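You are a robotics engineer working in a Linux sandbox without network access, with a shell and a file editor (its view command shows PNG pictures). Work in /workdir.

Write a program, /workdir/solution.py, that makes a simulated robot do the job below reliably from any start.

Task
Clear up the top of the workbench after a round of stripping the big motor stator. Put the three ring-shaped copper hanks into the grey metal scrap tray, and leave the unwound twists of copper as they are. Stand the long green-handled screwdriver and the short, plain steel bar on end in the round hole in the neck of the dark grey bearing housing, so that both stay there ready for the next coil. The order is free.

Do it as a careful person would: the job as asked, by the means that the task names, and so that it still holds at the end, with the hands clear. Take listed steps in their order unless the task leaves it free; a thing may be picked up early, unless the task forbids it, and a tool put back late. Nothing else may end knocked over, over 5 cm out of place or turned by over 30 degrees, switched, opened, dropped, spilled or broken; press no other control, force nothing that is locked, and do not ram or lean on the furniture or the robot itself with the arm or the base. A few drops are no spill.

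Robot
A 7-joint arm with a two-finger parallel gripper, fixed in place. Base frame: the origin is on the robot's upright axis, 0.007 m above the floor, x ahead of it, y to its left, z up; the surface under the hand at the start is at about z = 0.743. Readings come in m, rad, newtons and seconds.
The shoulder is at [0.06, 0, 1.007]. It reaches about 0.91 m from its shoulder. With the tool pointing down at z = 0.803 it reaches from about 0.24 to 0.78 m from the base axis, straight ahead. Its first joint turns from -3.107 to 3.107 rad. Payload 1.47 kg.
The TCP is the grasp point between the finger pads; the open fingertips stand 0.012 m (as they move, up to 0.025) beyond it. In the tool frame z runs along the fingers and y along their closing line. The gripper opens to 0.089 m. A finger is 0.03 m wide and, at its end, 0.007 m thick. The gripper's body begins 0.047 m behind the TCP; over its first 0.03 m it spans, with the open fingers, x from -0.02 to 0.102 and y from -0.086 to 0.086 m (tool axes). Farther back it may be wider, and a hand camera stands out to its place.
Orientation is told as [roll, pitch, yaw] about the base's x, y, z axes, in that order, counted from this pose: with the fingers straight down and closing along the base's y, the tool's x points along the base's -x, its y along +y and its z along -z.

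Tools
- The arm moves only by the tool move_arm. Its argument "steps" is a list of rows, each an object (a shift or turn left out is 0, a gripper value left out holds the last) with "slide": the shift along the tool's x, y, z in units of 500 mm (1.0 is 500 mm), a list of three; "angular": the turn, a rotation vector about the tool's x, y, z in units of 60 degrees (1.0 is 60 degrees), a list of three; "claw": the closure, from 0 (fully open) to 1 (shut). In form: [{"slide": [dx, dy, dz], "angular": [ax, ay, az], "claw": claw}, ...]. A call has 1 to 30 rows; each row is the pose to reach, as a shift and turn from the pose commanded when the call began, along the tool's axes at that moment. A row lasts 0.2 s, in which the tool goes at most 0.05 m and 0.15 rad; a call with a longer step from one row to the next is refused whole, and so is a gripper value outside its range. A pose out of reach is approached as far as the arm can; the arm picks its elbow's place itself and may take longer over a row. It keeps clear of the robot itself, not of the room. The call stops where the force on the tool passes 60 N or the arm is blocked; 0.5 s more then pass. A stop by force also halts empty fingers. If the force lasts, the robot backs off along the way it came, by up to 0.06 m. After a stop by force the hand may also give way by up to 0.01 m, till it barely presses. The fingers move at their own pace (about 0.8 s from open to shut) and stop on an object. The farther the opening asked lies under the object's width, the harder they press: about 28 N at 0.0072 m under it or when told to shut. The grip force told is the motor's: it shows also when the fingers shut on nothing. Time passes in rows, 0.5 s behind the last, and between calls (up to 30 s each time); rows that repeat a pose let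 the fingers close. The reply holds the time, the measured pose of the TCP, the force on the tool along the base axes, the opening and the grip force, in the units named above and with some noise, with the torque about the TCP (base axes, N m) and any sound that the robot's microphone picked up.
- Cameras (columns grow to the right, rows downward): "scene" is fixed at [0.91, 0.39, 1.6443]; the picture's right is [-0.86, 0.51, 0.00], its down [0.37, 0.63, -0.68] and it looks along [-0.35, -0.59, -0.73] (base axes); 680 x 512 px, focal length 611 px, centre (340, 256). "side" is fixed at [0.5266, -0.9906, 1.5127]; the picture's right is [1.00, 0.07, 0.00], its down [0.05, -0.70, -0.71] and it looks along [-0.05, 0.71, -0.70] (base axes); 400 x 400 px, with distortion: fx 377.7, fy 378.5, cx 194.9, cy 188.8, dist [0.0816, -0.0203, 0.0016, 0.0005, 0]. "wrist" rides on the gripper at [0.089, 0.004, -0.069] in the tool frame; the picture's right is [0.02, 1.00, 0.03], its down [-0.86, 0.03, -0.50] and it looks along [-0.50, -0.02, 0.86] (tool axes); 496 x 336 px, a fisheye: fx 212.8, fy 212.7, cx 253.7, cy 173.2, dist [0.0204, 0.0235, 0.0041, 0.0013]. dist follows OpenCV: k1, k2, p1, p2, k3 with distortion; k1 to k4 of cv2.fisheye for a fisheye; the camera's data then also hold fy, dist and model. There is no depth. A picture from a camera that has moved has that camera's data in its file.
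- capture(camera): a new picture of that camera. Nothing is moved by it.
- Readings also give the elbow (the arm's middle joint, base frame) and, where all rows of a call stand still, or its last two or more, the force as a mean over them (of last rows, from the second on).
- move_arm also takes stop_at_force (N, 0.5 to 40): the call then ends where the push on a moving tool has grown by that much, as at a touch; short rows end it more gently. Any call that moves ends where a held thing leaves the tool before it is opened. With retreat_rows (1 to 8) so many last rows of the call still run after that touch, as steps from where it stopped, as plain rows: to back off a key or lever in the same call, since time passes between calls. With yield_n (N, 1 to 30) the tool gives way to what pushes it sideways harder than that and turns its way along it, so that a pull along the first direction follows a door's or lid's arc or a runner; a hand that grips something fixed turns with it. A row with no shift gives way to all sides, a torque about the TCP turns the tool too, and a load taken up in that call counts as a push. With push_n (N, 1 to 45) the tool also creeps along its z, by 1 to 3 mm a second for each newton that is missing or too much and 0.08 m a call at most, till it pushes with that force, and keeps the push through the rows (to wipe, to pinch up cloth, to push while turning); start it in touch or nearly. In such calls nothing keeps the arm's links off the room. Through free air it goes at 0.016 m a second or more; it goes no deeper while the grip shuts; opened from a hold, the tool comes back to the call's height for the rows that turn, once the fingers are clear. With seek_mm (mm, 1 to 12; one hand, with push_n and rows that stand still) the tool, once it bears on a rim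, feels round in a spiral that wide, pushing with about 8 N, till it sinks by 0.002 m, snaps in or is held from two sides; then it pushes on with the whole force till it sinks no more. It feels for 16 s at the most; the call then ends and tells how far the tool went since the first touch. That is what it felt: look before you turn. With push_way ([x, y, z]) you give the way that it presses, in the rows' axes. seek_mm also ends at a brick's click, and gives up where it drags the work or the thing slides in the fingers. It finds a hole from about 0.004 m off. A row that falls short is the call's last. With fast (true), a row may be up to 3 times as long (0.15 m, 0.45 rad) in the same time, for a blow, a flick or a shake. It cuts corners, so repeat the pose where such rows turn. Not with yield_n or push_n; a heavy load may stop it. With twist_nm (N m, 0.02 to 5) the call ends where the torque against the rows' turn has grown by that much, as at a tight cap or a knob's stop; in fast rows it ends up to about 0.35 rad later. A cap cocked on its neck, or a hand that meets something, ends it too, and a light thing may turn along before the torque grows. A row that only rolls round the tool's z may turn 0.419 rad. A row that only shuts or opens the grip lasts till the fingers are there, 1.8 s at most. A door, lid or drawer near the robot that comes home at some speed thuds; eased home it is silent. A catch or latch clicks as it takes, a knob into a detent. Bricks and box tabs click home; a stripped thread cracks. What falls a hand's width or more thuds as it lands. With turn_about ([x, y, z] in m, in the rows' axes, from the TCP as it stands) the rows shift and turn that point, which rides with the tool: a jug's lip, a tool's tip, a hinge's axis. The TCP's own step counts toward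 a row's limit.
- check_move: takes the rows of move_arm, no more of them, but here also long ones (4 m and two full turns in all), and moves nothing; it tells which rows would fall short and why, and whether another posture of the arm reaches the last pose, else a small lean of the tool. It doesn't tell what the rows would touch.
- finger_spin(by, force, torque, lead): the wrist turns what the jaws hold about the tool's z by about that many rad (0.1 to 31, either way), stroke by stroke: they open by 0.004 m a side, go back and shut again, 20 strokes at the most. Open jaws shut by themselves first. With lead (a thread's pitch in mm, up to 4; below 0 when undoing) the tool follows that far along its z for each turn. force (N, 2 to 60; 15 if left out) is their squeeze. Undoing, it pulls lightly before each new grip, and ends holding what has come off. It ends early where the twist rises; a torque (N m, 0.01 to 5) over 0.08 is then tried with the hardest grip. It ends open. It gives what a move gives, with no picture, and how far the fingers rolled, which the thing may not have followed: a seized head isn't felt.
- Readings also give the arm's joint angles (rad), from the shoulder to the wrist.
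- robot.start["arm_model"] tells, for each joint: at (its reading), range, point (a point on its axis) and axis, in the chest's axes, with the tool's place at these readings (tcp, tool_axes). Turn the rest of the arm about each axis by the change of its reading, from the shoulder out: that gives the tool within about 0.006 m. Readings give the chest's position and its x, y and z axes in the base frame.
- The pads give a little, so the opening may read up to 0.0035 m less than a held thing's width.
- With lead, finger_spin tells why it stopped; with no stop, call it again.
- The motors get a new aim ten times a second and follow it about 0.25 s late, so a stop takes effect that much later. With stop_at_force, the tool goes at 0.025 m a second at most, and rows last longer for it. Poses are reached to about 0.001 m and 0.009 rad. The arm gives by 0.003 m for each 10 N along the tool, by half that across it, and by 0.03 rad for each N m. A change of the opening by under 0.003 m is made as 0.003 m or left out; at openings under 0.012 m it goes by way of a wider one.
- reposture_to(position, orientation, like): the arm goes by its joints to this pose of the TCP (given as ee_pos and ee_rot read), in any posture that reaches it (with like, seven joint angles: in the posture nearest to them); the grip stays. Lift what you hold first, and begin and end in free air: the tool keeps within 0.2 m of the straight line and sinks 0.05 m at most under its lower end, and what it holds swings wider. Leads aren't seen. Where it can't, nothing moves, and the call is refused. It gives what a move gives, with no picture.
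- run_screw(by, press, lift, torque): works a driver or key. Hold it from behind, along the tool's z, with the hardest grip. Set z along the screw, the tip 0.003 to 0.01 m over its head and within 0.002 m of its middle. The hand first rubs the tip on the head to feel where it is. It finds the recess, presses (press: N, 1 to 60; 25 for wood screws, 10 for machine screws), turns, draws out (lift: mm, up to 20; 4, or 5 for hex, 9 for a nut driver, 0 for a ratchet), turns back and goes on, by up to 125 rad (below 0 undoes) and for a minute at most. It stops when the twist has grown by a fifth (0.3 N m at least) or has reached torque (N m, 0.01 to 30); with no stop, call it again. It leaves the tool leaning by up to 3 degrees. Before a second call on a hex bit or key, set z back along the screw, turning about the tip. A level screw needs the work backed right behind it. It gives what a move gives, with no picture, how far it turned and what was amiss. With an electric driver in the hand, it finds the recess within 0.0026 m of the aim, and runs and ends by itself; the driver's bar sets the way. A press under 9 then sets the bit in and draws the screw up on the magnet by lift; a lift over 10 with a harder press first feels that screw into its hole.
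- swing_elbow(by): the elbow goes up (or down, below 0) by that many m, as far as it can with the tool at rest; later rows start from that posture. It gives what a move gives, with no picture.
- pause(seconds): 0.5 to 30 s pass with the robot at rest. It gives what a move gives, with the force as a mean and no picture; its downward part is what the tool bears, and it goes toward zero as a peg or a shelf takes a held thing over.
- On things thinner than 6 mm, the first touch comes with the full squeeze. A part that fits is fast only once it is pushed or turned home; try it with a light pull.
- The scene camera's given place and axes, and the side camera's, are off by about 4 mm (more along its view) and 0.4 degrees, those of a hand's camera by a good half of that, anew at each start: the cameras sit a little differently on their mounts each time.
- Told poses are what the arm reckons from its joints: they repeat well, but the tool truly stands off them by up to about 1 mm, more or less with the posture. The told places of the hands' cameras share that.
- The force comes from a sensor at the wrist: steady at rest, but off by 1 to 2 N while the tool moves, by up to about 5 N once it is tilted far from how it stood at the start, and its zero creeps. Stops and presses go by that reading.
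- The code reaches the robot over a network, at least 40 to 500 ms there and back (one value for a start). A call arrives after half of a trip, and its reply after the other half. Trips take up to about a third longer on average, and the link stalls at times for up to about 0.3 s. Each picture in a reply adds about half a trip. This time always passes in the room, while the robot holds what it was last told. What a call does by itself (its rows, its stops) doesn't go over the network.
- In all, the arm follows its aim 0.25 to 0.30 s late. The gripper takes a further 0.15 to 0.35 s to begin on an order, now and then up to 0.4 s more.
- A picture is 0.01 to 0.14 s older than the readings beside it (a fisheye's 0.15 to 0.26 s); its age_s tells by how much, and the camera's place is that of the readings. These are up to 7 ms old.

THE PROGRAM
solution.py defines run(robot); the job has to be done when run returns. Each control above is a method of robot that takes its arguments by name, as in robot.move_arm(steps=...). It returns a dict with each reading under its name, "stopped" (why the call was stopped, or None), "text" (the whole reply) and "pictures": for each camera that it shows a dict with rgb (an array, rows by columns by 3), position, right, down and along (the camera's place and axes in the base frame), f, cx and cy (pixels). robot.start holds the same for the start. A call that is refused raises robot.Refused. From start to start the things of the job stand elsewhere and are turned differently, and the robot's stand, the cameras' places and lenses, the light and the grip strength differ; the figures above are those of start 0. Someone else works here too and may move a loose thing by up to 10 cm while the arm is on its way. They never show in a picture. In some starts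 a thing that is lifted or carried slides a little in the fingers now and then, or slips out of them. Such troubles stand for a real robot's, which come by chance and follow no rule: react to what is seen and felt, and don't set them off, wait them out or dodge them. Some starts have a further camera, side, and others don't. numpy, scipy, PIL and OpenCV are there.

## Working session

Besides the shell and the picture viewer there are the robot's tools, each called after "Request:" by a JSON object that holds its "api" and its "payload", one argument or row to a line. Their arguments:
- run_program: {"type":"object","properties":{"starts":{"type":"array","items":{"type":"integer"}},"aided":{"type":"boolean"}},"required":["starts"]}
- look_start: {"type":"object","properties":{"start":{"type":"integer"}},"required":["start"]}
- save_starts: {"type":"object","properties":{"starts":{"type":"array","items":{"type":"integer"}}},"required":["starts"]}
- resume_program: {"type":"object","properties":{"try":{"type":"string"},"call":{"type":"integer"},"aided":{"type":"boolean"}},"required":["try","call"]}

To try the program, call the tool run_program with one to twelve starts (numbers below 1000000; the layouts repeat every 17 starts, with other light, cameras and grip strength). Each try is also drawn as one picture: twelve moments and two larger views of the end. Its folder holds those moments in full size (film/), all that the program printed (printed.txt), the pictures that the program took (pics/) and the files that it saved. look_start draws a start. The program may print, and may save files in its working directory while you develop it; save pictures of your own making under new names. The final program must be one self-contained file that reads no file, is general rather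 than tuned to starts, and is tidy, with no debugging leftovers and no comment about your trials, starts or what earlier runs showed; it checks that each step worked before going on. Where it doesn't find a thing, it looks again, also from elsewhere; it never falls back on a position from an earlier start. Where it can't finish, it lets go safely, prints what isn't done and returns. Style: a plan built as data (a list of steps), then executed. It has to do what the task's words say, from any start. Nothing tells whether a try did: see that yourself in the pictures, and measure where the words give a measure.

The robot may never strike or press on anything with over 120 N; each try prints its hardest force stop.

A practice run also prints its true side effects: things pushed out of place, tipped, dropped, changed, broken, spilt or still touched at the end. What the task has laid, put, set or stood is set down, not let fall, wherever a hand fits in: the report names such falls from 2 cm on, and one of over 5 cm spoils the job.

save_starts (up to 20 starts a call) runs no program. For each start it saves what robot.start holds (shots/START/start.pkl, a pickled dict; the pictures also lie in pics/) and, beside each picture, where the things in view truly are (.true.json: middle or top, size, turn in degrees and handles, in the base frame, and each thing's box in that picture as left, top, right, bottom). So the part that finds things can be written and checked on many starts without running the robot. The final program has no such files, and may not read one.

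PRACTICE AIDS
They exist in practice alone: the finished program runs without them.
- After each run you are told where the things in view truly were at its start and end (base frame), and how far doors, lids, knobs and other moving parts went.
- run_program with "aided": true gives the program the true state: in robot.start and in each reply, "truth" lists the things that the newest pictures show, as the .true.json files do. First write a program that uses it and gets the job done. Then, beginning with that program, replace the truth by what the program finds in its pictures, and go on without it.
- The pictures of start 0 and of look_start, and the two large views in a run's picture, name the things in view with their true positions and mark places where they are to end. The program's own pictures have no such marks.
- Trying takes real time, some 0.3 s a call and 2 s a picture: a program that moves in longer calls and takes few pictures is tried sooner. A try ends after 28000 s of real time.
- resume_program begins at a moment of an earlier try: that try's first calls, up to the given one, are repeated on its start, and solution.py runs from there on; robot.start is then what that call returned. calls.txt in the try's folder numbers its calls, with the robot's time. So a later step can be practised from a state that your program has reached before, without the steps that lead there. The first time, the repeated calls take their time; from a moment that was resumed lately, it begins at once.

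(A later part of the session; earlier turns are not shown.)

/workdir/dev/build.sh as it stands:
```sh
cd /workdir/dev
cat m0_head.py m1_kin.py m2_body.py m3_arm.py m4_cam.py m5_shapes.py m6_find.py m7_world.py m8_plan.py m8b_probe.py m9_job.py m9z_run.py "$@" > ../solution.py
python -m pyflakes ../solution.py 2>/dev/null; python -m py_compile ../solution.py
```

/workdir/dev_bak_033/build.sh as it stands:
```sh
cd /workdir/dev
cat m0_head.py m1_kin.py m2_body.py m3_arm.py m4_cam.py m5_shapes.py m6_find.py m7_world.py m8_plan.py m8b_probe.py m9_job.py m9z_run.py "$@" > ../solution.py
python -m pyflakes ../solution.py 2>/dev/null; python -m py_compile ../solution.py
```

```bash
cd /workdir/dev; cat m0_head.py m1_kin.py m2_body.py m3_arm.py m4_cam.py m7_world.py
```

```text
"""Clear the workbench: copper hanks into the scrap tray, screwdriver and bar into the housing's bore."""
from collections import defaultdict, deque
from contextlib import suppress
from dataclasses import dataclass, field, replace
from itertools import product
from typing import Callable

import cv2
import numpy as np
from scipy.interpolate import interp1d
from scipy.ndimage import binary_opening, grey_closing
from scipy.spatial import cKDTree
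from scipy.spatial.transform import Rotation, Slerp

UP = np.array([0.0, 0.0, 1.0])


# ---------------------------------------------------------------- geometry

def unit(v):
    return v / np.maximum(np.linalg.norm(v, axis=-1, keepdims=True), 1e-9)


def turn(rotvec):
    return Rotation.from_rotvec(rotvec).as_matrix()


def heading(angle):
    return np.stack([np.cos(angle), np.sin(angle), np.zeros_like(angle)], axis=-1)


def bearing(v):
    return np.arctan2(v[..., 1], v[..., 0])


def angle_between(rot_a, rot_b):
    return Rotation.from_matrix(rot_a.T @ rot_b).magnitude()


def wrap(angle):
    return (angle + np.pi) % (2 * np.pi) - np.pi


# ---------------------------------------------------------------- arm

TOOL_AT_ZERO = np.diag([-1.0, 1.0, -1.0])
FULL_OPENING = 0.0889


class Kinematics:
    """Forward and inverse kinematics for many postures at once."""

    def __init__(self, start):
        model, chest, axes = start["arm_model"], np.array(start["chest position"]), np.array(start["chest axes"])
        self.axis = unit(np.array(model["axis"]) @ axes)
        self.point = np.array(model["point"]) @ axes + chest
        self.tcp = np.array(model["tcp"]) @ axes + chest
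        self.tool = (np.array(model["tool_axes"]) @ axes).T
        self.at = np.array(model["at"])
        self.low, self.high = np.array(model["range"]).T
        self.shoulder = self.point[0]

    def forward(self, q):
        """Tool positions, tool rotations, joint points and joint axes."""
        rot, shift = np.tile(np.eye(3), (len(q), 1, 1)), np.zeros((len(q), 3))
        points, axes = [], []
        for j in range(7):
            points.append(rot @ self.point[j] + shift)
            axes.append(rot @ self.axis[j])
            rot = rot @ turn(np.outer(q[:, j] - self.at[j], self.axis[j]))
            shift = points[j] - rot @ self.point[j]
        return rot @ self.tcp + shift, rot @ self.tool, np.stack(points, 1), np.stack(axes, 1)

    def solve(self, pos, rot, seed=None):
        """Postures for the poses, elbow up unless seeded, and which of them reach."""
        if seed is None:
            seed = np.tile([0.0, 0.4, 0.0, 1.7, 0.0, 1.2, 0.0], (len(pos), 1))
            seed[:, 0] = bearing(pos - 0.25 * rot[:, :, 2] - self.shoulder)
            local = self.forward(seed)[1].transpose(0, 2, 1) @ rot
            seed[:, 6] = np.arctan2(local[:, 1, 0] - local[:, 0, 1], local[:, 0, 0] + local[:, 1, 1])
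        q = np.array(np.broadcast_to(seed, (len(pos), 7)))
        freedom = np.array([1, 1, 0.1, 1, 1, 1, 1])
        for _ in range(20):
            now_pos, now_rot, points, axes = self.forward(q)
            error = np.hstack([pos - now_pos, 0.3 * Rotation.from_matrix(rot @ now_rot.transpose(0, 2, 1)).as_rotvec()])
            jac = np.concatenate([np.cross(axes, now_pos[:, None] - points), 0.3 * axes], axis=2) * freedom[:, None]
            step = (jac @ np.linalg.solve(jac.transpose(0, 2, 1) @ jac + 1e-4 * np.eye(6), error[..., None]))[..., 0]
            q += freedom * step / np.maximum(1, np.abs(step).max(1, keepdims=True) / 0.3)
            q[:, 6] = wrap(q[:, 6])
            q[:, :6] = np.clip(q[:, :6], self.low[:6], self.high[:6])
        return q, (np.linalg.norm(error, axis=1) < 0.001) & (np.minimum(q - self.low, self.high - q).min(1) > 0.12)


def fingertip(width):
    """How far the fingertips stand beyond the TCP at an opening."""
    return np.sqrt(0.055 ** 2 - (width / 2 - 0.009) ** 2) - 0.030


def hand_spheres(width):
    """Rows of (x, y, z, radius) in the tool frame that enclose the gripper and its camera."""
    half, tip = width / 2, fingertip(width)
    side = [(x, half + r - 0.002, tip - back, r) for x in (-0.01, 0, 0.01)
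            for back, r in ((0.005, 0.006), (0.016, 0.008), (0.030, 0.010), (0.045, 0.012))]
    side += [(0, half + 0.018, -0.034, 0.017), (0, 0.036 + 0.78 * half, -0.044, 0.017), (0, 0.045, -0.062, 0.018)]
    side += [(0.004, 0.024, z, 0.033) for z in (-0.075, -0.105, -0.135)] + [(0.089, 0.012, -0.086, 0.024)]
    middle = [(-0.040, 0, -0.102, 0.027), (0.058, 0, -0.112, 0.018)]
    middle += [(0, 0, z, 0.047) for z in (-0.165, -0.205, -0.245, -0.28)]
    return np.vstack([side, np.array(side) * [1, -1, 1, 1], middle])


def link_spheres(points, axes):
    """Spheres round the upper arm and the forearm, whose ends bulge to one side, for many postures."""
    elbow, wrist = points[:, 3], points[:, 5]
    forearm = np.linspace(wrist - 0.24 * axes[:, 4], wrist, 5)
    centres = [points[:, 1] + 0.2 * axes[:, 2], elbow + 0.04 * axes[:, 3], *forearm,
               *np.linspace(elbow, forearm[0], 3) - 0.05 * axes[:, 3], *forearm[3:] - 0.04 * axes[:, 5]]
    return np.pad(np.stack(centres, 1), ((0, 0), (0, 0), (0, 1)), constant_values=0.052)


def jaw_spheres(width):
    """The room between the fingers, where nothing but the thing to be taken may be."""
    return np.array([(0, y, z, 0.012) for y in np.linspace(-0.3, 0.3, 5) * width for z in (0.012, -0.008, -0.028)])


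def placed(spheres, pos, rot):
    """Spheres of a moving frame in the base frame, for one pose or for many."""
    centres = spheres[:, :3] @ np.swapaxes(rot, -1, -2) + pos[..., None, :]
    return np.concatenate([centres, np.broadcast_to(spheres[:, 3:], centres.shape[:-1] + (1,))], axis=-1)


class Trouble(Exception):
    """A step went otherwise than planned."""


class NoWay(Trouble):
    """No safe pose or route was found."""


class Missing(Trouble):
    """A thing wasn't found lying anywhere."""


class Arm:
    """Moves the tool and keeps track of its commanded pose and of its grip."""

    def __init__(self, robot):
        self.robot, self.kinematics = robot, Kinematics(robot.start)
        self.reading = robot.start
        self.pos, self.rot = self.measured()
        self.least_width = None

    @property
    def gripping(self):
        return self.least_width is not None

    @property
    def joints(self):
        return np.array(self.reading["joint angles"])

    @property
    def width(self):
        return self.reading["width"]

    def measured(self):
        rot = Rotation.from_euler("xyz", self.reading["ee_rot"]).as_matrix() @ TOOL_AT_ZERO
        return np.array(self.reading["ee_pos"]), rot

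    def note(self, reading):
        """Take in a reply; returns whether the tool has reached its commanded pose."""
        self.reading = reading
        pos, rot = self.measured()
        off, askew = np.linalg.norm(pos - self.pos), angle_between(rot, self.rot)
        if reading["stopped"] or off > 0.006 or not self.gripping:
            self.pos = pos
        if askew > 0.025:
            self.rot = rot
        if self.gripping and self.width < self.least_width:
            self.least_width = None
            raise Trouble("it has left the fingers")
        return off < 0.01 and askew < 0.04

    def follow(self, positions, rotations, force=None):
        """Go through the poses, a row each. With a force, stop at a touch and tell whether there was one."""
        guard = {"stop_at_force": force} if force else {}
        for first in range(0, len(positions), 30):
            poses = list(zip(positions[first:first + 30], rotations[first:first + 30]))
            rows = [{"slide": ((pos - self.pos) @ self.rot / 0.5).tolist(),
                     "angular": (Rotation.from_matrix(self.rot.T @ rot).as_rotvec() / np.radians(60)).tolist()}
                    for pos, rot in poses]
            reading = self.robot.move_arm(steps=rows, **guard)
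            self.pos, self.rot = poses[-1]
            reached = self.note(reading)
            if reading["stopped"] and force:
                return True
            if reading["stopped"]:
                raise Trouble(reading["stopped"])
            if not reached:
                raise NoWay("the arm fell short of its pose")
        return False

    def shift(self, way, pace=0.015, force=None):
        """Go straight by pace metres a row."""
        count = int(np.linalg.norm(way) / pace) + 1
        return self.follow(np.linspace(self.pos, self.pos + way, count + 1)[1:], [self.rot] * count, force)

    def lower(self, depth, beyond, force, up=UP):
        """Sink to a surface expected at a depth, slowly over the last stretch; returns how much higher it stopped."""
        level = self.pos @ up - depth
        if not self.shift(-up * max(depth - 0.008, 0), 0.004, force):
            self.shift(up * (level - beyond - self.pos @ up), 0.0015, force)
        return self.pos @ up - level

    def pivot(self, point, rotvec, force):
        """Turn slowly about a point until something is touched."""
        turns = turn(np.linspace(np.zeros(3), rotvec, int(np.linalg.norm(rotvec) / 0.012) + 2)[1:])
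        return self.follow(point + turns @ (self.pos - point), turns @ self.rot, force)

    def glide(self, postures, pos, rot, force=None):
        """Follow the tool's track along a row of postures, easing in and out, and end exactly at a pose."""
        track, turns = self.kinematics.forward(postures)[:2]
        share = np.linspace(0, 1, len(postures))[:, None]
        track = track + (1 - share) * (self.pos - track[0]) + share * (pos - track[-1])
        first, last = Rotation.from_matrix([self.rot @ turns[0].T, rot @ turns[-1].T]).as_rotvec()
        turns = Rotation.from_matrix(turn((1 - share) * first + share * last) @ turns)
        pace, turning = (0.025, 0.09) if self.gripping else (0.04, 0.13)
        rows = np.maximum(np.linalg.norm(np.diff(track, axis=0), axis=1) / pace,
                          (turns[1:] * turns[:-1].inv()).magnitude() / turning)
        clock = np.cumsum(np.r_[0, rows + 1e-6])
        count = int(clock[-1]) + 4
        speed = np.minimum(np.minimum(np.arange(1, count + 1), np.arange(count, 0, -1)), 4)
        times = np.cumsum(speed) / speed.sum() * clock[-1]
        return self.follow(interp1d(clock, track, axis=0)(times), Slerp(clock, turns)(times).as_matrix(), force)

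    def raise_elbow(self):
        self.note(self.robot.swing_elbow(by=0.2))

    def open_to(self, width):
        self.least_width = None
        self.note(self.robot.move_arm(steps=[{"claw": 1 - width / FULL_OPENING}] * 2))

    def picture(self, camera):
        self.note(self.robot.pause(seconds=0.5))
        return self.robot.capture(camera=camera)["pictures"][camera]


# ---------------------------------------------------------------- pictures

class View:
    """One picture as log brightness, redness and yellowness, with its camera's geometry."""

    def __init__(self, picture, hidden_by):
        self.position = np.array(picture["position"])
        self.axes = np.array([picture["right"], picture["down"], picture["along"]])
        self.focal = np.array([picture["f"], picture.get("fy", picture["f"])])
        self.centre = np.array([picture["cx"], picture["cy"]]) - 0.5
        self.dist = list(picture.get("dist", [0.0] * 5))
        self.fisheye = picture.get("model") == "fisheye"
        rgb = np.asarray(picture["rgb"], np.float32)
        red, green, blue = np.moveaxis(np.log(cv2.GaussianBlur(rgb, (0, 0), 0.6) + 12), 2, 0)
        self.image = np.dstack([(red + green + blue) / 3, red - green, green - blue])
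        self.hide(hidden_by)

    def hide(self, spheres):
        """Blank what lies behind the spheres."""
        hidden = np.zeros(self.image.shape[:2], np.uint8)
        for *point, radius in spheres:
            distance = np.linalg.norm(point - self.position)
            if distance > 2 * radius:
                size = self.focal[0] * np.arcsin(radius / distance) * 1.15 + 2
                cv2.circle(hidden, [int(c) for c in self.project(np.array(point))], int(size), 1, -1)
        self.image[hidden > 0] = np.nan

    def project(self, points):
        x, y, z = np.moveaxis((points - self.position) @ self.axes.T, -1, 0)
        off = np.hypot(x, y) + 1e-9
        angle = np.arctan2(off, z)
        if self.fisheye:
            scale, limit = angle * np.polyval([*self.dist[::-1], 1], angle ** 2) / off, 1.12
        else:
            depth = np.maximum(z, 1e-3)
            scale, limit = np.polyval([self.dist[1], self.dist[0], 1], (off / depth) ** 2) / depth, 0.8
        pixels = np.stack([x * scale, y * scale], axis=-1) * self.focal + self.centre
        return np.where((angle < limit)[..., None], pixels, -9999.0)

    def sample(self, points):
        """The three channels at a two-dimensional array of points, NaN where they aren't seen."""
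        return cv2.remap(self.image, self.project(points).astype(np.float32), None, cv2.INTER_LINEAR,
                         borderValue=(np.nan,) * 3)


def grid(middle, half, step):
    """A level square of points; columns run along x and rows along y."""
    ticks = np.arange(-half, half + step / 2, step)
    x, y = np.meshgrid(ticks, ticks)
    return middle + np.dstack([x, y, np.zeros_like(x)])


# ---------------------------------------------------------------- what is known of the bench

ROUGH_BENCH_HEIGHT = 0.75
TALLEST_CLUTTER = 0.45
SECTORS = 120


class World:
    """The things found so far, and how far out from the shoulder the bench has been seen to be clear."""

    def __init__(self, shoulder):
        self.shoulder, self.top, self.middle = shoulder, ROUGH_BENCH_HEIGHT, None
        self.things, self.standing = [], {}
        self.clear_to = np.full(SECTORS, 0.45)
        self.column = beads(np.linspace(shoulder - 0.3 * UP, shoulder, 8), 0.09)

    @property
    def outward(self):
        """The level way from the shoulder to the middle of the work."""
        return (self.middle - self.shoulder) * [1, 1, 0]

    def all(self, shape):
        return [thing for thing in self.things if thing.shape is shape]

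    def one(self, shape):
        if not self.all(shape):
            raise Trouble(f"the {shape.name} hasn't been found")
        return self.all(shape)[0]

    def forget(self, things):
        self.things = [thing for thing in self.things if thing not in things]

    def enter(self, thing):
        self.forget([old for old in self.all(thing.shape) if thing.shape is not HANK or old.distance(thing.pos) < 0.03])
        self.things.append(thing)
        if thing.shape not in (LEVER, STATOR):
            inner = replace(thing, size=thing.size * 0.75) if thing.shape is TRAY else thing
            sector, radius = self.polar(inner.spheres)
            for step in (-1, 0, 1):
                np.maximum.at(self.clear_to, (sector + step) % SECTORS, radius)
            self.clear_to = grey_closing(self.clear_to, 9, mode="wrap")

    def in_tray(self, thing):
        return any((np.abs((thing.spheres[:, :3] - tray.pos) @ tray.rot)[:, :2] < TRAY_HALF * tray.size).all()
                   for tray in self.all(TRAY))

    def lean_of(self, rod):
        """The level direction in which a rod leans out of the bore; zero if it isn't there."""
        bore = self.one(HOUSING).pos
        return unit((self.standing.get(rod, bore[None])[:, :3].mean(0) - bore) * [1, 1, 0])

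    def room_beside(self, thing):
        """How much room there is along the freer side of a thing, in whole centimetres."""
        sides = thing.pos + 0.02 * UP + np.outer((1, -1), thing.rot[:, 1]) * (thing.body[:, 1].max() + 0.035)
        return round(100 * self.gap(beads(sides, 0)[:, None], thing).max())

    def polar(self, spheres):
        offset = spheres[..., :2] - self.shoulder[:2]
        sector = np.round(bearing(offset) * SECTORS / (2 * np.pi)).astype(int) % SECTORS
        return sector, np.linalg.norm(offset, axis=-1) + spheres[..., 3]

    def heights(self, spheres):
        return spheres[..., 2] - spheres[..., 3] - self.top

    def trespass(self, spheres):
        """How far each set of spheres pokes into the clutter behind the things of the job."""
        sector, radius = self.polar(spheres)
        return np.minimum(radius - self.clear_to[sector], TALLEST_CLUTTER - self.heights(spheres)).max(-1)

    def gap(self, spheres, but=None):
        """The least distance from each set of spheres to the known things, up to 0.05 m."""
        solids = np.vstack([self.column, *self.standing.values()] + [t.spheres for t in self.things if t is not but])
        gaps = np.full(spheres.shape[:-1], 0.05)
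        for radius in np.unique(solids[:, 3]):
            centres, reach = solids[solids[:, 3] == radius, :3], radius + 0.1
            near = ((spheres[..., :3] > centres.min(0) - reach) & (spheres[..., :3] < centres.max(0) + reach)).all(-1)
            distance = cKDTree(centres).query(spheres[near][:, :3], distance_upper_bound=reach)[0]
            gaps[near] = np.minimum(gaps[near], distance - radius - spheres[near][:, 3])
        return gaps.min(-1)
```

```bash
cd /workdir/dev; cat m5_shapes.py m6_find.py; cat dbg.py; cat st.py; cat q6.py; cat lg.sh
```

```text
# ---------------------------------------------------------------- the things

HANKS = 3
HANK_AXES, HANK_WALL, HANK_HEIGHT = np.array([0.059, 0.036]), 0.018, 0.022
BAR_LENGTH, BAR_RADIUS = 0.18, 0.0054
DRIVER_LENGTH, SHAFT_RADIUS, HANDLE_RADIUS, COLLAR_X = 0.324, 0.004, 0.015, -0.028
LYING_TIP_HEIGHT = 0.005
BORE_RADIUS, NECK_RADIUS, RIM_HEIGHT, LEDGE_HEIGHT = 0.021, 0.027, 0.072, 0.0155
TRAY_HALF, TRAY_HEIGHT, TRAY_FLOOR = np.array([0.167, 0.122]), 0.051, 0.002
MOUTH_RADIUS, MOUTH_HEIGHT = 0.134, 0.174

BRIGHTER, REDDER, YELLOWER = np.eye(3)


def oval(a, b, z, count):
    """Points of an ellipse and their outward normals."""
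    ring = heading(np.arange(count) * 2 * np.pi / count)
    return ring * [a, b, 0] + z * UP, unit(ring * [b, a, 0])


def hoop(radius, y, count):
    """Points of an upright circle round the stator's axis and their outward normals."""
    points, normals = oval(radius, radius, y, count)
    return points[:, [0, 2, 1]] + MOUTH_HEIGHT * UP, normals[:, [0, 2, 1]]


def stroke(start, end, count):
    """Points of a straight edge and the normals to its right."""
    return np.linspace(start, end, count), np.tile(unit(np.cross(np.subtract(end, start), UP)), (count, 1))


def flanks(x0, x1, radius, z0, z1, count):
    """Both long edges of a round piece that lies along x."""
    edges = stroke([x0, -radius, z0], [x1, -radius, z1], count), stroke([x1, radius, z1], [x0, radius, z0], count)
    return [np.vstack(part) for part in zip(*edges)]


def tip_edge(x, radius, z, count):
    """The end of a round piece; it faces along x for a positive radius."""
    return stroke([x, -radius / 2, z], [x, radius / 2, z], count)


def frame_edges(half, z, count):
    corners = np.array([[1, -1, 0], [1, 1, 0], [-1, 1, 0], [-1, -1, 0]]) * [*half, 0] + z * UP
    sides = [stroke(0.97 * a + 0.03 * b, 0.03 * a + 0.97 * b, count) for a, b in zip(corners, np.roll(corners, -1, 0))]
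    return [np.vstack(part) for part in zip(*sides)]


def beads(points, radius):
    return np.column_stack([points, np.full(len(points), radius)])


class Shape:
    """How a kind of thing looks from above and what room it takes.

    An edge is (points, normals, contrast): the contrast weighs the channels' difference from inside to outside.
    """

    def __init__(self, name, edges, body, period, stretch, needed, grain=0.004):
        self.name, self.period, self.stretch = name, period, np.array(stretch)
        self.needed, self.grain = needed, grain
        self.points = np.vstack([edge[0] for edge in edges])
        self.normals = np.vstack([edge[1] for edge in edges])
        self.contrast = np.vstack([np.tile(edge[2], (len(edge[0]), 1)) for edge in edges])
        self.body = np.vstack(body)


def ring_shape(axes, stretch):
    edges = [(*oval(*(axes + HANK_WALL / 2), HANK_HEIGHT / 2, 48), 7 * REDDER),
             (*oval(*(axes - HANK_WALL / 2), HANK_HEIGHT / 2, 40), -7 * REDDER)]
    return Shape("hank", edges, [beads(oval(*axes, HANK_HEIGHT / 2, 28)[0], 0.011)], np.pi, stretch, 0.55)


HANK = ring_shape(HANK_AXES, (0.06, 0.06))
BAR = Shape(
    "steel bar",
    [(*flanks(-0.087, 0.087, BAR_RADIUS, BAR_RADIUS, BAR_RADIUS, 30), -14 * REDDER),
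     (*tip_edge(BAR_LENGTH / 2, BAR_RADIUS, BAR_RADIUS, 8), -14 * REDDER),
     (*tip_edge(-BAR_LENGTH / 2, -BAR_RADIUS, BAR_RADIUS, 8), -14 * REDDER)],
    [beads(np.linspace([-0.085, 0, BAR_RADIUS], [0.085, 0, BAR_RADIUS], 18), BAR_RADIUS)], np.pi, (0.03, 0), 0.75)
DRIVER = Shape(
    "screwdriver",
    [(*flanks(-0.145, -0.075, HANDLE_RADIUS, 0.016, 0.014, 14), -4 * REDDER),
     (*flanks(-0.060, -0.033, 0.012, 0.014, 0.013, 6), -4 * REDDER),
     (*tip_edge(-DRIVER_LENGTH / 2, -HANDLE_RADIUS, 0.017, 6), -4 * REDDER),
     (*tip_edge(COLLAR_X, HANDLE_RADIUS, 0.015, 6), -4 * REDDER),
     (*flanks(-0.02, 0.13, SHAFT_RADIUS, 0.012, 0.006, 20), -14 * REDDER),
     (*tip_edge(DRIVER_LENGTH / 2, SHAFT_RADIUS, 0.005, 4), -14 * REDDER)],
    [beads(np.linspace([-0.148, 0, 0.017], [-0.042, 0, 0.014], 10), HANDLE_RADIUS),
     beads(np.linspace([-0.025, 0, 0.013], [0.157, 0, 0.006], 19), 0.005)], 2 * np.pi, (0.03, 0), 0.65)
HOUSING = Shape(
    "bearing housing",
    [(*oval(BORE_RADIUS, BORE_RADIUS, RIM_HEIGHT, 40), -2 * BRIGHTER),
     (*oval(0.0435, 0.0435, 0.055, 40), 4 * BRIGHTER),
     (*oval(0.068, 0.068, 0.006, 30), -14 * REDDER)],
    [beads(oval(0.024, 0.024, z, 24)[0], 0.003) for z in (0.069, 0.06)]
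    + [beads(oval(0.036, 0.036, z, 18)[0], 0.013) for z in (0.044, 0.025)]
    + [beads(oval(0.072, 0.072, 0.006, 30)[0], 0.012)], 0, (0, 0), 0.45)
TRAY = Shape(
    "scrap tray",
    [(*frame_edges(TRAY_HALF + 0.001, TRAY_HEIGHT, 30), -9 * (REDDER + YELLOWER)),
     (*frame_edges(TRAY_HALF - 0.002, TRAY_HEIGHT, 15), -4 * BRIGHTER)],
    [beads(frame_edges(TRAY_HALF, z, 36)[0], 0.005) for z in (0.046, 0.033, 0.02, 0.007)], np.pi, (0.12, 0.12), 0.5, 0.01)
LEVER = Shape(
    "press lever",
    [(*flanks(-0.07, 0.07, 0.009, 0.172, 0.140, 24), 5 * REDDER),
     (*tip_edge(0.0735, 0.009, 0.139, 8), 5 * REDDER),
     (*tip_edge(-0.0735, -0.009, 0.173, 8), 5 * REDDER)],
    [beads(np.linspace([-0.26, 0, 0.215], [0.082, 0, 0.137], 36), 0.015)]
    + [beads(np.linspace([x, 0.04, 0.03], [x, 0.04, 0.22], 6), 0.05) for x in (-0.19, -0.26)],
    2 * np.pi, (0.04, 0), 0.72)
STATOR = Shape(
    "motor stator",
    [(*hoop(MOUTH_RADIUS, -0.001, 48), -3 * BRIGHTER)],
    [beads(hoop(0.147, 0.008, 70)[0], 0.015)] + [beads(hoop(0.125, y, 24)[0], 0.05) for y in (0.06, 0.11, 0.16, 0.21)],
    2 * np.pi, (0, 0), 0.5, 0.012)

SURVEY_DISTANCE = 0.39
VIEW_DISTANCE = {HANK: 0.24, BAR: 0.24, DRIVER: 0.27, HOUSING: 0.25, TRAY: 0.37, LEVER: 0.24}


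def greener(sides):
    """How much greener a tube is than what lies on either side of it."""
    return np.tanh(-4 * sides @ REDDER).min(0)


def unlike(sides):
    """How much a tube differs from both its sides in the same way; bright steel takes on any colour."""
    both = (sides[0] * sides[1]) @ np.square([4, 12, 12])
    return np.tanh(np.sign(both) * np.sqrt(np.abs(both)))


@dataclass(frozen=True)
class Handling:
    """The opening to take a thing with and the widths of a good grip on it.

    A rod also has a length and a streak (from, to, radius, cue) that shows when it stands, measured from its foot.
    """
    opening: float
    widths: tuple
    length: float = 0.0
    streak: tuple = ()


HANDLING = {
    HANK: Handling(0.054, (0.012, 0.04)),
    BAR: Handling(0.034, (0.007, 0.014), BAR_LENGTH, (0.08, 0.17, BAR_RADIUS, unlike)),
    DRIVER: Handling(0.034, (0.005, 0.011), DRIVER_LENGTH, (0.2, 0.3, HANDLE_RADIUS, greener)),
}


@dataclass(frozen=True, eq=False)
class Thing:
    """A shape at a place: the middle of its underside, its turn and its size against the usual one."""
    shape: Shape
    pos: np.ndarray
    yaw: float
    size: np.ndarray = field(default_factory=lambda: np.ones(2))
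    score: float = 0.0
    tilt: np.ndarray = field(default_factory=lambda: np.eye(3))

    @property
    def rot(self):
        return self.tilt @ turn(self.yaw * UP)

    @property
    def up(self):
        return self.tilt @ UP

    @property
    def body(self):
        return self.shape.body * [*self.size, 1, 1]

    @property
    def spheres(self):
        return placed(self.body, self.pos, self.rot)

    @property
    def outline(self):
        return (self.shape.points * [*self.size, 1]) @ self.rot.T + self.pos

    def distance(self, point):
        return np.linalg.norm((point - self.pos)[:2])

    def seen_in(self, view):
        """The share of its outline that a view takes in."""
        return np.isfinite(view.sample(self.outline[None])[..., 0]).mean()


# ---------------------------------------------------------------- finding things

def agreement(thing, view, poses, reach):
    """How well the view bears out the thing's edges at each pose (x, y, yaw, length scale, width scale)."""
    shape, rot = thing.shape, (thing.tilt @ turn(np.outer(poses[:, 2], UP))).transpose(0, 2, 1)
    scale = np.column_stack([poses[:, 3:], np.ones(len(poses))])[:, None]
    points = (shape.points * scale) @ rot + np.column_stack([poses[:, :2], np.full(len(poses), thing.pos[2])])[:, None]
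    across = reach * shape.normals @ rot
    votes = np.tanh(((view.sample(points - across) - view.sample(points + across)) * shape.contrast).sum(2))
    return np.nan_to_num(votes).mean(1)


def fit(guess, view):
    """The thing near a guess that agrees best with the view, by line searches from coarse to fine."""
    shape, pose = guess.shape, np.array([*guess.pos[:2], guess.yaw, *guess.size])
    length, width = np.abs(shape.points[:, :2]).max(0)
    along, across = np.pad(guess.rot.T[:2, :2], ((0, 0), (0, 3)))
    spin, longer, wider = np.diag([0, 0, 1 / length, 1 / length, 1 / width])[2:]
    pairs = zip(((across, spin), (along, longer), (across, wider)), (shape.period, *shape.stretch))
    moves = [across, along] + [spin] * bool(shape.period)
    moves += [(shift + sign * change) / 2 for (shift, change), free in pairs if free for sign in (1, -1)]
    for span, reach in (3 * shape.grain, shape.grain), (2 * shape.grain, 0.003), (shape.grain, 0.002), (0.003, 0.002):
        for move in moves:
            poses = pose + np.outer(np.linspace(-span, span, 17), move)
            poses[:, 3:] = np.clip(poses[:, 3:], 1 - shape.stretch, 1 + shape.stretch)
            scores = agreement(guess, view, poses, reach) - 1e-4 * np.abs(np.arange(17) - 8)
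            weights = np.exp((scores - scores.max()) / 0.004) * (np.abs(np.arange(17) - scores.argmax()) <= 3)
            pose = np.average(poses, 0, weights)
    score = agreement(guess, view, pose[None], 0.003)[0]
    return replace(guess, pos=np.array([*pose[:2], guess.pos[2]]), yaw=pose[2], size=pose[3:], score=score)


def guesses(shape, view, middle, half, count, step=0.004):
    """Likely places of a shape, from a vote of its edges over a square of the bench."""
    margin = int(np.linalg.norm(shape.points[:, :2], axis=1).max() / step) + 4
    cells = 2 * int(half / step) + 1
    plane = grid(middle, (cells // 2 + margin) * step, step)
    levels = np.round(shape.points[:, 2] / 0.006) * 0.006
    blur = shape.grain / step
    turns = np.arange(0, max(shape.period, 0.01), 1.3 * blur / margin)
    votes, slopes, maps = np.zeros((len(turns), cells, cells), np.float32), {}, {}
    for point, normal, contrast, level in zip(shape.points, shape.normals, shape.contrast, levels):
        kind = (level, *contrast)
        if kind not in slopes:
            image = view.sample(plane + level * UP) @ contrast.astype(np.float32)
            slopes[kind] = [cv2.GaussianBlur(np.nan_to_num(d) * blur, (0, 0), 0.6 * blur) for d in np.gradient(image)]
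        for vote, yaw in zip(votes, turns):
            sector = round((bearing(normal) + yaw) / (np.pi / 8)) % 16
            if (kind, sector) not in maps:
                (cos, sin, _), (dy, dx) = heading(sector * np.pi / 8).astype(np.float32), slopes[kind]
                maps[kind, sector] = np.tanh(-2 * (dx * cos + dy * sin) - 0.5 * abs(dy * cos - dx * sin))
            spot = complex(*point[:2]) * np.exp(1j * yaw) / step
            column, row = margin + round(spot.real), margin + round(spot.imag)
            vote += maps[kind, sector][row:row + cells, column:column + cells]
    best, found = votes.max(0) / len(levels), []
    while len(found) < count and best.max() > 0.4 * shape.needed:
        row, column = np.unravel_index(best.argmax(), best.shape)
        found.append(Thing(shape, plane[margin + row, margin + column], turns[votes[:, row, column].argmax()]))
        cv2.circle(best, (int(column), int(row)), int(0.03 / step), 0, -1)
    return found


def distinct(things):
    """The surest first, without those that repeat a surer one."""
    kept = []
    for thing in sorted(things, key=lambda thing: -thing.score):
        if all(thing.distance(other.pos) > 0.03 for other in kept):
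            kept.append(thing)
    return kept


def detect(shape, view, middle, half):
    """What may be things of a shape in a square round the middle."""
    return distinct(fit(guess, view) for guess in guesses(shape, view, middle, half, 6))


def stator_in(view, middle, outward):
    """The stator near a place, facing roughly inward, whose dark mouth best explains a view."""
    ways = bearing(outward) - np.pi / 2 + np.linspace(-1, 1, 15)
    poses = np.array([(x, y, way, 1, 1) for x, y, _ in grid(middle, 0.25, 0.015).reshape(-1, 3) for way in ways])
    x, y, yaw = poses[agreement(Thing(STATOR, middle, 0), view, poses, 0.015).argmax(), :3]
    return fit(Thing(STATOR, np.array([x, y, middle[2]]), yaw), view)


def propped_hanks(view, middle):
    """Hanks that lie on something or lean against it, and so look larger or narrower from above."""
    return [replace(ring, shape=HANK, size=ring.size * squash, score=ring.score - 0.1) for squash in ([1, 1], [1, 0.6])
            for ring in detect(ring_shape(HANK_AXES * squash, (0.2, 0.3)), view, middle + HANK_HEIGHT * UP, 0.1)
            if ring.score - 0.1 > HANK.needed]


def tube_sides(view, points, tangents, radius):
    """How a round tube through the points differs from what lies on either side of it; NaN where it isn't seen."""
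    sideways = unit(np.cross(tangents, points - view.position))
    return np.array([view.sample(points + 0.5 * radius * side) - view.sample(points + (radius + 0.004) * side)
                     for side in (sideways, -sideways)])


def hank_in_space(guess, views):
    """A propped hank with its height and tilt, from views of several sides."""
    random, (line, normals) = np.random.default_rng(0), oval(*HANK_AXES, HANK_HEIGHT / 2, 32)
    poses = np.r_[guess.pos, 0, 0, 0, 1][None]
    for spread in np.geomspace(0.025, 0.0007, 16):
        poses = random.choice(poses, 1500) + spread * random.normal(size=(1500, 7)) * [0.5, 0.5, 1, 25, 25, 8, 4]
        poses[:, 6] = np.clip(poses[:, 6], 0.93, 1.07)
        rot = (turn(poses[:, 3:6]) @ guess.rot).transpose(0, 2, 1)
        points, tangents = poses[:, None, :3] + poses[:, None, 6:] * line @ rot, np.cross(UP, normals) @ rot
        scores = np.nan_to_num([np.tanh(7 * tube_sides(view, points, tangents, HANK_WALL / 2) @ REDDER) for view in views])
        poses = poses[np.argsort(-scores.mean((0, 1, 3)))[:25]]
    best = poses.mean(0)
    return replace(guess, pos=best[:3], tilt=turn(best[3:6]), size=np.full(2, best[6]))


def stray_copper(view, thing):
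    """Points round a thing where something else lies that is much redder than the ground."""
    ground = view.sample((thing.outline + 0.009 * thing.shape.normals @ thing.rot.T)[None]) @ REDDER
    plane = grid(0.01 * UP, 0.14, 0.003) @ thing.rot.T + thing.pos
    points = plane[binary_opening(view.sample(plane) @ REDDER > np.nanpercentile(ground, 30) + 0.2)]
    return points[cKDTree(thing.spheres[:, :3]).query(points)[0] > 0.016]


def main_cluster(hanks):
    """Those of some would-be hanks that lie together where the evidence is strongest."""
    clusters = [[other for other in hanks if other.distance(hank.pos) < 0.25] for hank in hanks]
    return max(clusters, key=lambda cluster: sum(hank.score - 0.4 for hank in cluster), default=[])


def resting_poses(shape, bore, ways):
    """Feet and axes of rods as they may stand in the bore, one for each way that they pass its rim."""
    count, random = len(ways), np.random.default_rng(1)
    at_rim = heading(ways) * random.uniform(0.013, 0.018, (count, 1)) + RIM_HEIGHT * UP
    if shape is DRIVER:
        feet = -heading(ways) * random.uniform(-0.004, 0.011, (count, 1))
    else:
        feet = heading(ways + random.normal(0, 1.5, count)) * 0.014 + LEDGE_HEIGHT * UP
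    return bore + feet, unit(at_rim - feet)


def rod_spheres(shape, feet, axes):
    """The room that rods take when they stand on these feet along these axes."""
    along = HANDLING[shape].length / 2 - shape.body[:, 0]
    return np.vstack([np.column_stack([foot + np.outer(along, axis), shape.body[:, 3]]) for foot, axis in zip(feet, axes)])


def standing_rod(shape, view, bore):
    """Score and spheres of the rod that best explains a streak rising out of the bore, seen beside the bore's mouth."""
    count, random, (start, end, radius, cue) = 8000, np.random.default_rng(0), HANDLING[shape].streak
    feet, axes = resting_poses(shape, bore, random.uniform(0, 2 * np.pi, count))
    feet += random.normal(0, 0.0015, (count, 3))
    points = feet[:, None] + np.linspace(start, end, 16)[:, None] * axes[:, None]
    rays, mouth = points - view.position, bore + RIM_HEIGHT * UP - view.position
    beside_mouth = np.linalg.norm(rays * mouth[2] / rays[..., 2:] - mouth, axis=2) > NECK_RADIUS
    votes = np.where(beside_mouth, cue(tube_sides(view, points, axes[:, None], radius)), np.nan)
    scores = np.nansum(votes, 1) / np.maximum(np.isfinite(votes).sum(1), 12)
    best = [scores.argmax()]
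    return scores.max(), rod_spheres(shape, feet[best], axes[best])



# ---- development logging (not part of the final program)
import pickle, time, functools
np.set_printoptions(precision=3, suppress=True, linewidth=200)
LOG = open('log.txt', 'w'); PICS = []; G = {}
def log(*a): print('%6.1f %5.1f' % (G['job'].arm.reading['time_s'] if 'job' in G else 0, time.process_time()), *a, file=LOG, flush=True)
def brief(x):
    if isinstance(x, Thing): return '<%s %s %.0f %s %.2f>' % (x.shape.name, x.pos, np.degrees(x.yaw), x.size, x.score) + ('' if x.up[2] == 1 else str(x.up))
    if isinstance(x, Shape): return x.name
    if isinstance(x, (list, tuple)): return '[' + ' '.join(map(brief, x[:4])) + ']'
    if isinstance(x, np.ndarray): return str(x) if x.size < 8 else '..'
    if isinstance(x, (float, np.floating)): return '%.4f' % x
    if isinstance(x, (int, bool, str, np.bool_, np.integer)) or x is None: return str(x)
    return '.'
def traced(cls, *names):
    for name in names:
        def make(f, name=name):
            @functools.wraps(f)
            def g(self, *a, **k):
                try: r = f(self, *a, **k)
                except Exception as e: log(name, brief(a), 'RAISED', repr(e)); raise
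                log(name, brief(a), '->', brief(r), *(['tip', self.tip, self.arm.reading['ft_force']] if cls is Probe else [])); return r
            return g
        setattr(cls, name, make(getattr(cls, name)))
traced(Job, 'sightings', 'confirm', 'take', 'put_back', 'next_hank'); traced(Probe, 'sound', 'sidle'); traced(Arm, 'lower', 'pivot', 'raise_elbow')
_init = Job.__init__
def _i(self, robot): _init(self, robot); G['job'] = self
Job.__init__ = _i
_travel = Job.travel
def _t(self, pos, rot, posture):
    _travel(self, pos, rot, posture); log('travel', pos, 'z', rot[:, 2], 'q', posture, 'dq %.2f' % np.abs(posture - self.arm.joints).max())
Job.travel = _t
_open = Arm.open_to
def _o(self, w): _open(self, w); log('open_to', w, self.width, self.reading['ft_force'], self.reading.get('sound') or '')
Arm.open_to = _o
_pic = Arm.picture
def _p(self, camera):
    p = _pic(self, camera); j = G['job']; truth = G.get('truth') or []
    PICS.append(dict(cam=camera, pic=p, o={x: self.reading[x] for x in ('ee_pos', 'ee_rot', 'width')}, load=j.load, truth=truth, top=j.world.top, step=G.get('step'),
                     things=[(t.shape.name, t.pos, t.yaw, t.size) for t in j.world.things]))
    log('PICTURE', len(PICS) - 1, camera); return p
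Arm.picture = _p
_follow = Arm.follow
TRACK = []
def _f(self, positions, rotations, force=None):
    j = G['job']; TRACK.append((np.array(positions), np.array(rotations), self.width, j.load, force, G.get('step'), self.reading['time_s'], self.joints, angle_between(self.measured()[1], self.rot)))
    if FAULT and self.gripping and G.get('carrying') and RND.random() < FAULT.get(j.held.shape.name, 0) and G.setdefault('faults', 0) < FAULT.get('max', 3) and G.get('faulted') != G['step']:
        n = int(RND.uniform(*FAULT['range']) * len(positions)) + 1
        if 'wall' in FAULT:
            tray = j.world.one(TRAY); mid = np.array([p - R @ j.grasp.rot.T @ j.grasp.pos for p, R in zip(positions, rotations)])
            d = (np.abs((mid - tray.pos) @ tray.rot)[:, :2] - TRAY_HALF * tray.size).max(1); want = RND.uniform(*FAULT['wall'])
            n = int(np.argmax(d < want + 0.012)) + 1 if (d < want + 0.012).any() else 0
        if n:
            _follow(self, positions[:n], rotations[:n]); G['faults'] += 1; G['faulted'] = G['step']
            log('!! INJECTED', n, len(positions), self.pos, *(['%.3f' % d[n - 1]] if 'wall' in FAULT else [])); self.open_to(0.07); self.open_to(0); raise Trouble('injected slip')
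    try: return _follow(self, positions, rotations, force)
    except NoWay: log('!! SHORT', positions[-1], self.measured()[0], self.joints, self.reading['text'][:400].replace('\n', ' | ')); raise
Arm.follow = _f
_carry = Job.carry
def _c(self, goals):
    G['carrying'] = True
    try: _carry(self, goals)
    finally: G['carrying'] = False
Job.carry = _c
FAULT = {}; RND = np.random.default_rng()
_sr = standing_rod
def standing_rod(shape, *a):
    r = _sr(shape, *a); d = unit(r[1][-1, :3] - r[1][0, :3]); log('standing', shape.name, '%.2f' % r[0], 'way %.0f lean %.0f' % (np.degrees(bearing(d)), np.degrees(np.arccos(d[2])))); return r
_si = stator_in
def stator_in(view, *a):
    r = _si(view, *a); log('STATOR', brief(r), 'cam', (view.position - r.pos) @ r.rot, '%.2f' % r.seen_in(view)); return r
_ex = execute
def execute(job, step, *a):
    G['step'] = step.aim; log('==== STEP', step.aim); r = _ex(job, step, *a); log('==== END', r); return r
_run = run
def run(robot):
    class Spy:
        def __getattr__(s, n): return getattr(robot, n)
        def capture(s, **k):
            o = robot.capture(**k); G['truth'] = o.get('truth'); return o
        def move_arm(s, **k):
            o = robot.move_arm(**k)
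            if o.get('sound') or (o['stopped'] and 'as was asked' not in o['stopped']): log('!!', o.get('sound'), o['stopped'])
            if 'leant' in o['text']: log('!! LEANT', [s for s in o['text'].split('\n') if 'leant' in s]); print('LEANT', o['time_s'])
            return o
    spy = Spy()
    if not robot.start.get('pictures'):
        print('resumed', list(robot.start))
        spy.start = dict(robot.start); spy.start.update(robot.pause(seconds=1))
        spy.start['pictures'] = {c: robot.capture(camera=c)['pictures'][c] for c in ('scene', 'wrist')}
    try: _run(spy)
    finally: pickle.dump(TRACK, open('track.pkl', 'wb')); pickle.dump(PICS, open('log.pkl', 'wb')); print('t=%.0f pics=%d cpu=%.0f top=%.4f' % (G['job'].arm.reading['time_s'], len(PICS), time.process_time(), G['job'].world.top))
from rl import *
B=pickle.load(open('/tmp/B.pkl','rb'))
def frame(n):
    s=B[n]['motor stator',3]; return np.array([*s['centre'][:2],s['foot_top_z'][0]]),turn(np.radians(s['yaw'])*UP)
def sdist(n,S):
    c,R=frame(n); P=(S[...,:3]-c)@R
    return np.hypot(over(np.hypot(P[...,0]+0.023,P[...,2]-0.172),0.16),over(-0.18,P[...,1]))-S[...,3]
def rim(n):
    c,R=frame(n); a=np.linspace(0,2*np.pi,80); return beads(np.vstack([np.c_[-0.023+0.16*np.cos(a),0*a+y,0.172+0.16*np.sin(a)] for y in (-0.18,-0.13,-0.08)])@R.T+c,0)
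SH={s.name:s for s in (HANK,BAR,DRIVER,HOUSING,TRAY,LEVER,STATOR)}
if __name__=='__main__':
  for r in runs(sys.argv[1]):
    n=int(r.split('start')[1])%17; T=pickle.load(open(f'/workdir/runs/{r}/track.pkl','rb')); best={}
    for p,R,w,load,force,step,t,*_ in T:
        d=sdist(n,placed(np.vstack([hand_spheres(w),load]),p,R)).min(); best[step]=min(best.get(step,9),d)
    print(r,n,' '.join('%s:%.0f'%(k[:14],1000*v) for k,v in sorted(best.items(),key=lambda x:x[1])[:3]))
from rl import *
import re
n=0; tops=[]
for r in runs('0[2-6]*'):
    txt=open(f'/workdir/runs/{r}/log.txt').read().split('\n'); n+=1; out=[]; step=''; t0=0; rise=''
    try: T=pickle.load(open(f'/workdir/runs/{r}/track.pkl','rb'))
    except Exception: T=[]
    for k,l in enumerate(txt):
        if '==== STEP' in l: step=l.split('STEP')[1][:12]
        if ' lower ' in l: rise=l.split('->')[-1]
        if 'open_to 0 ' in l: t0=float(l.split()[0]); r0=rise
        m=re.search(r'row (\d+): the held thing left',l)
        if m:
            t=float(l.split()[0]); c=[x for x in T if len(x)>6 and abs(x[6]-t)<0.06]; row=int(m.group(1))
            z='%.1f n%d'%(c[0][1][min(row,len(c[0][1]))-1][2,2],len(c[0][0])) if c else ''
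            out.append('%s dt%.1f row%d z%s r%s'%(step.strip()[4:10],t-t0,row,z,r0.strip()))
    if out: print(r,' | '.join(out))
    L=runlog(r); f=[t['foot_top_z'][0] for e in L[:8] for t in e['truth'] or [] if t['name']=='bearing housing']
    if f: tops.append((round(1000*(L[-1]['top']-f[0]),1),r))
print(n); print(sorted(tops)[:4],sorted(tops)[-8:],np.median([t for t,_ in tops]))
# usage: lg.sh run 'from regex' 'to regex' [extra grep -v]
sed -n "/$2/,/$3/p" /workdir/runs/$1/log.txt | sed -E 's/ +0\.7[3-6][0-9]? *\] (-?[0-9]+ \[)/] \1/g; s/  +/ /g' | grep -v -E "${4:-xxxx}" | cut -c1-${W:-210}
```

```bash
cd /workdir/dev; sh build.sh dbg.py; wc -l ../solution.py
```

```text
1633 ../solution.py
```

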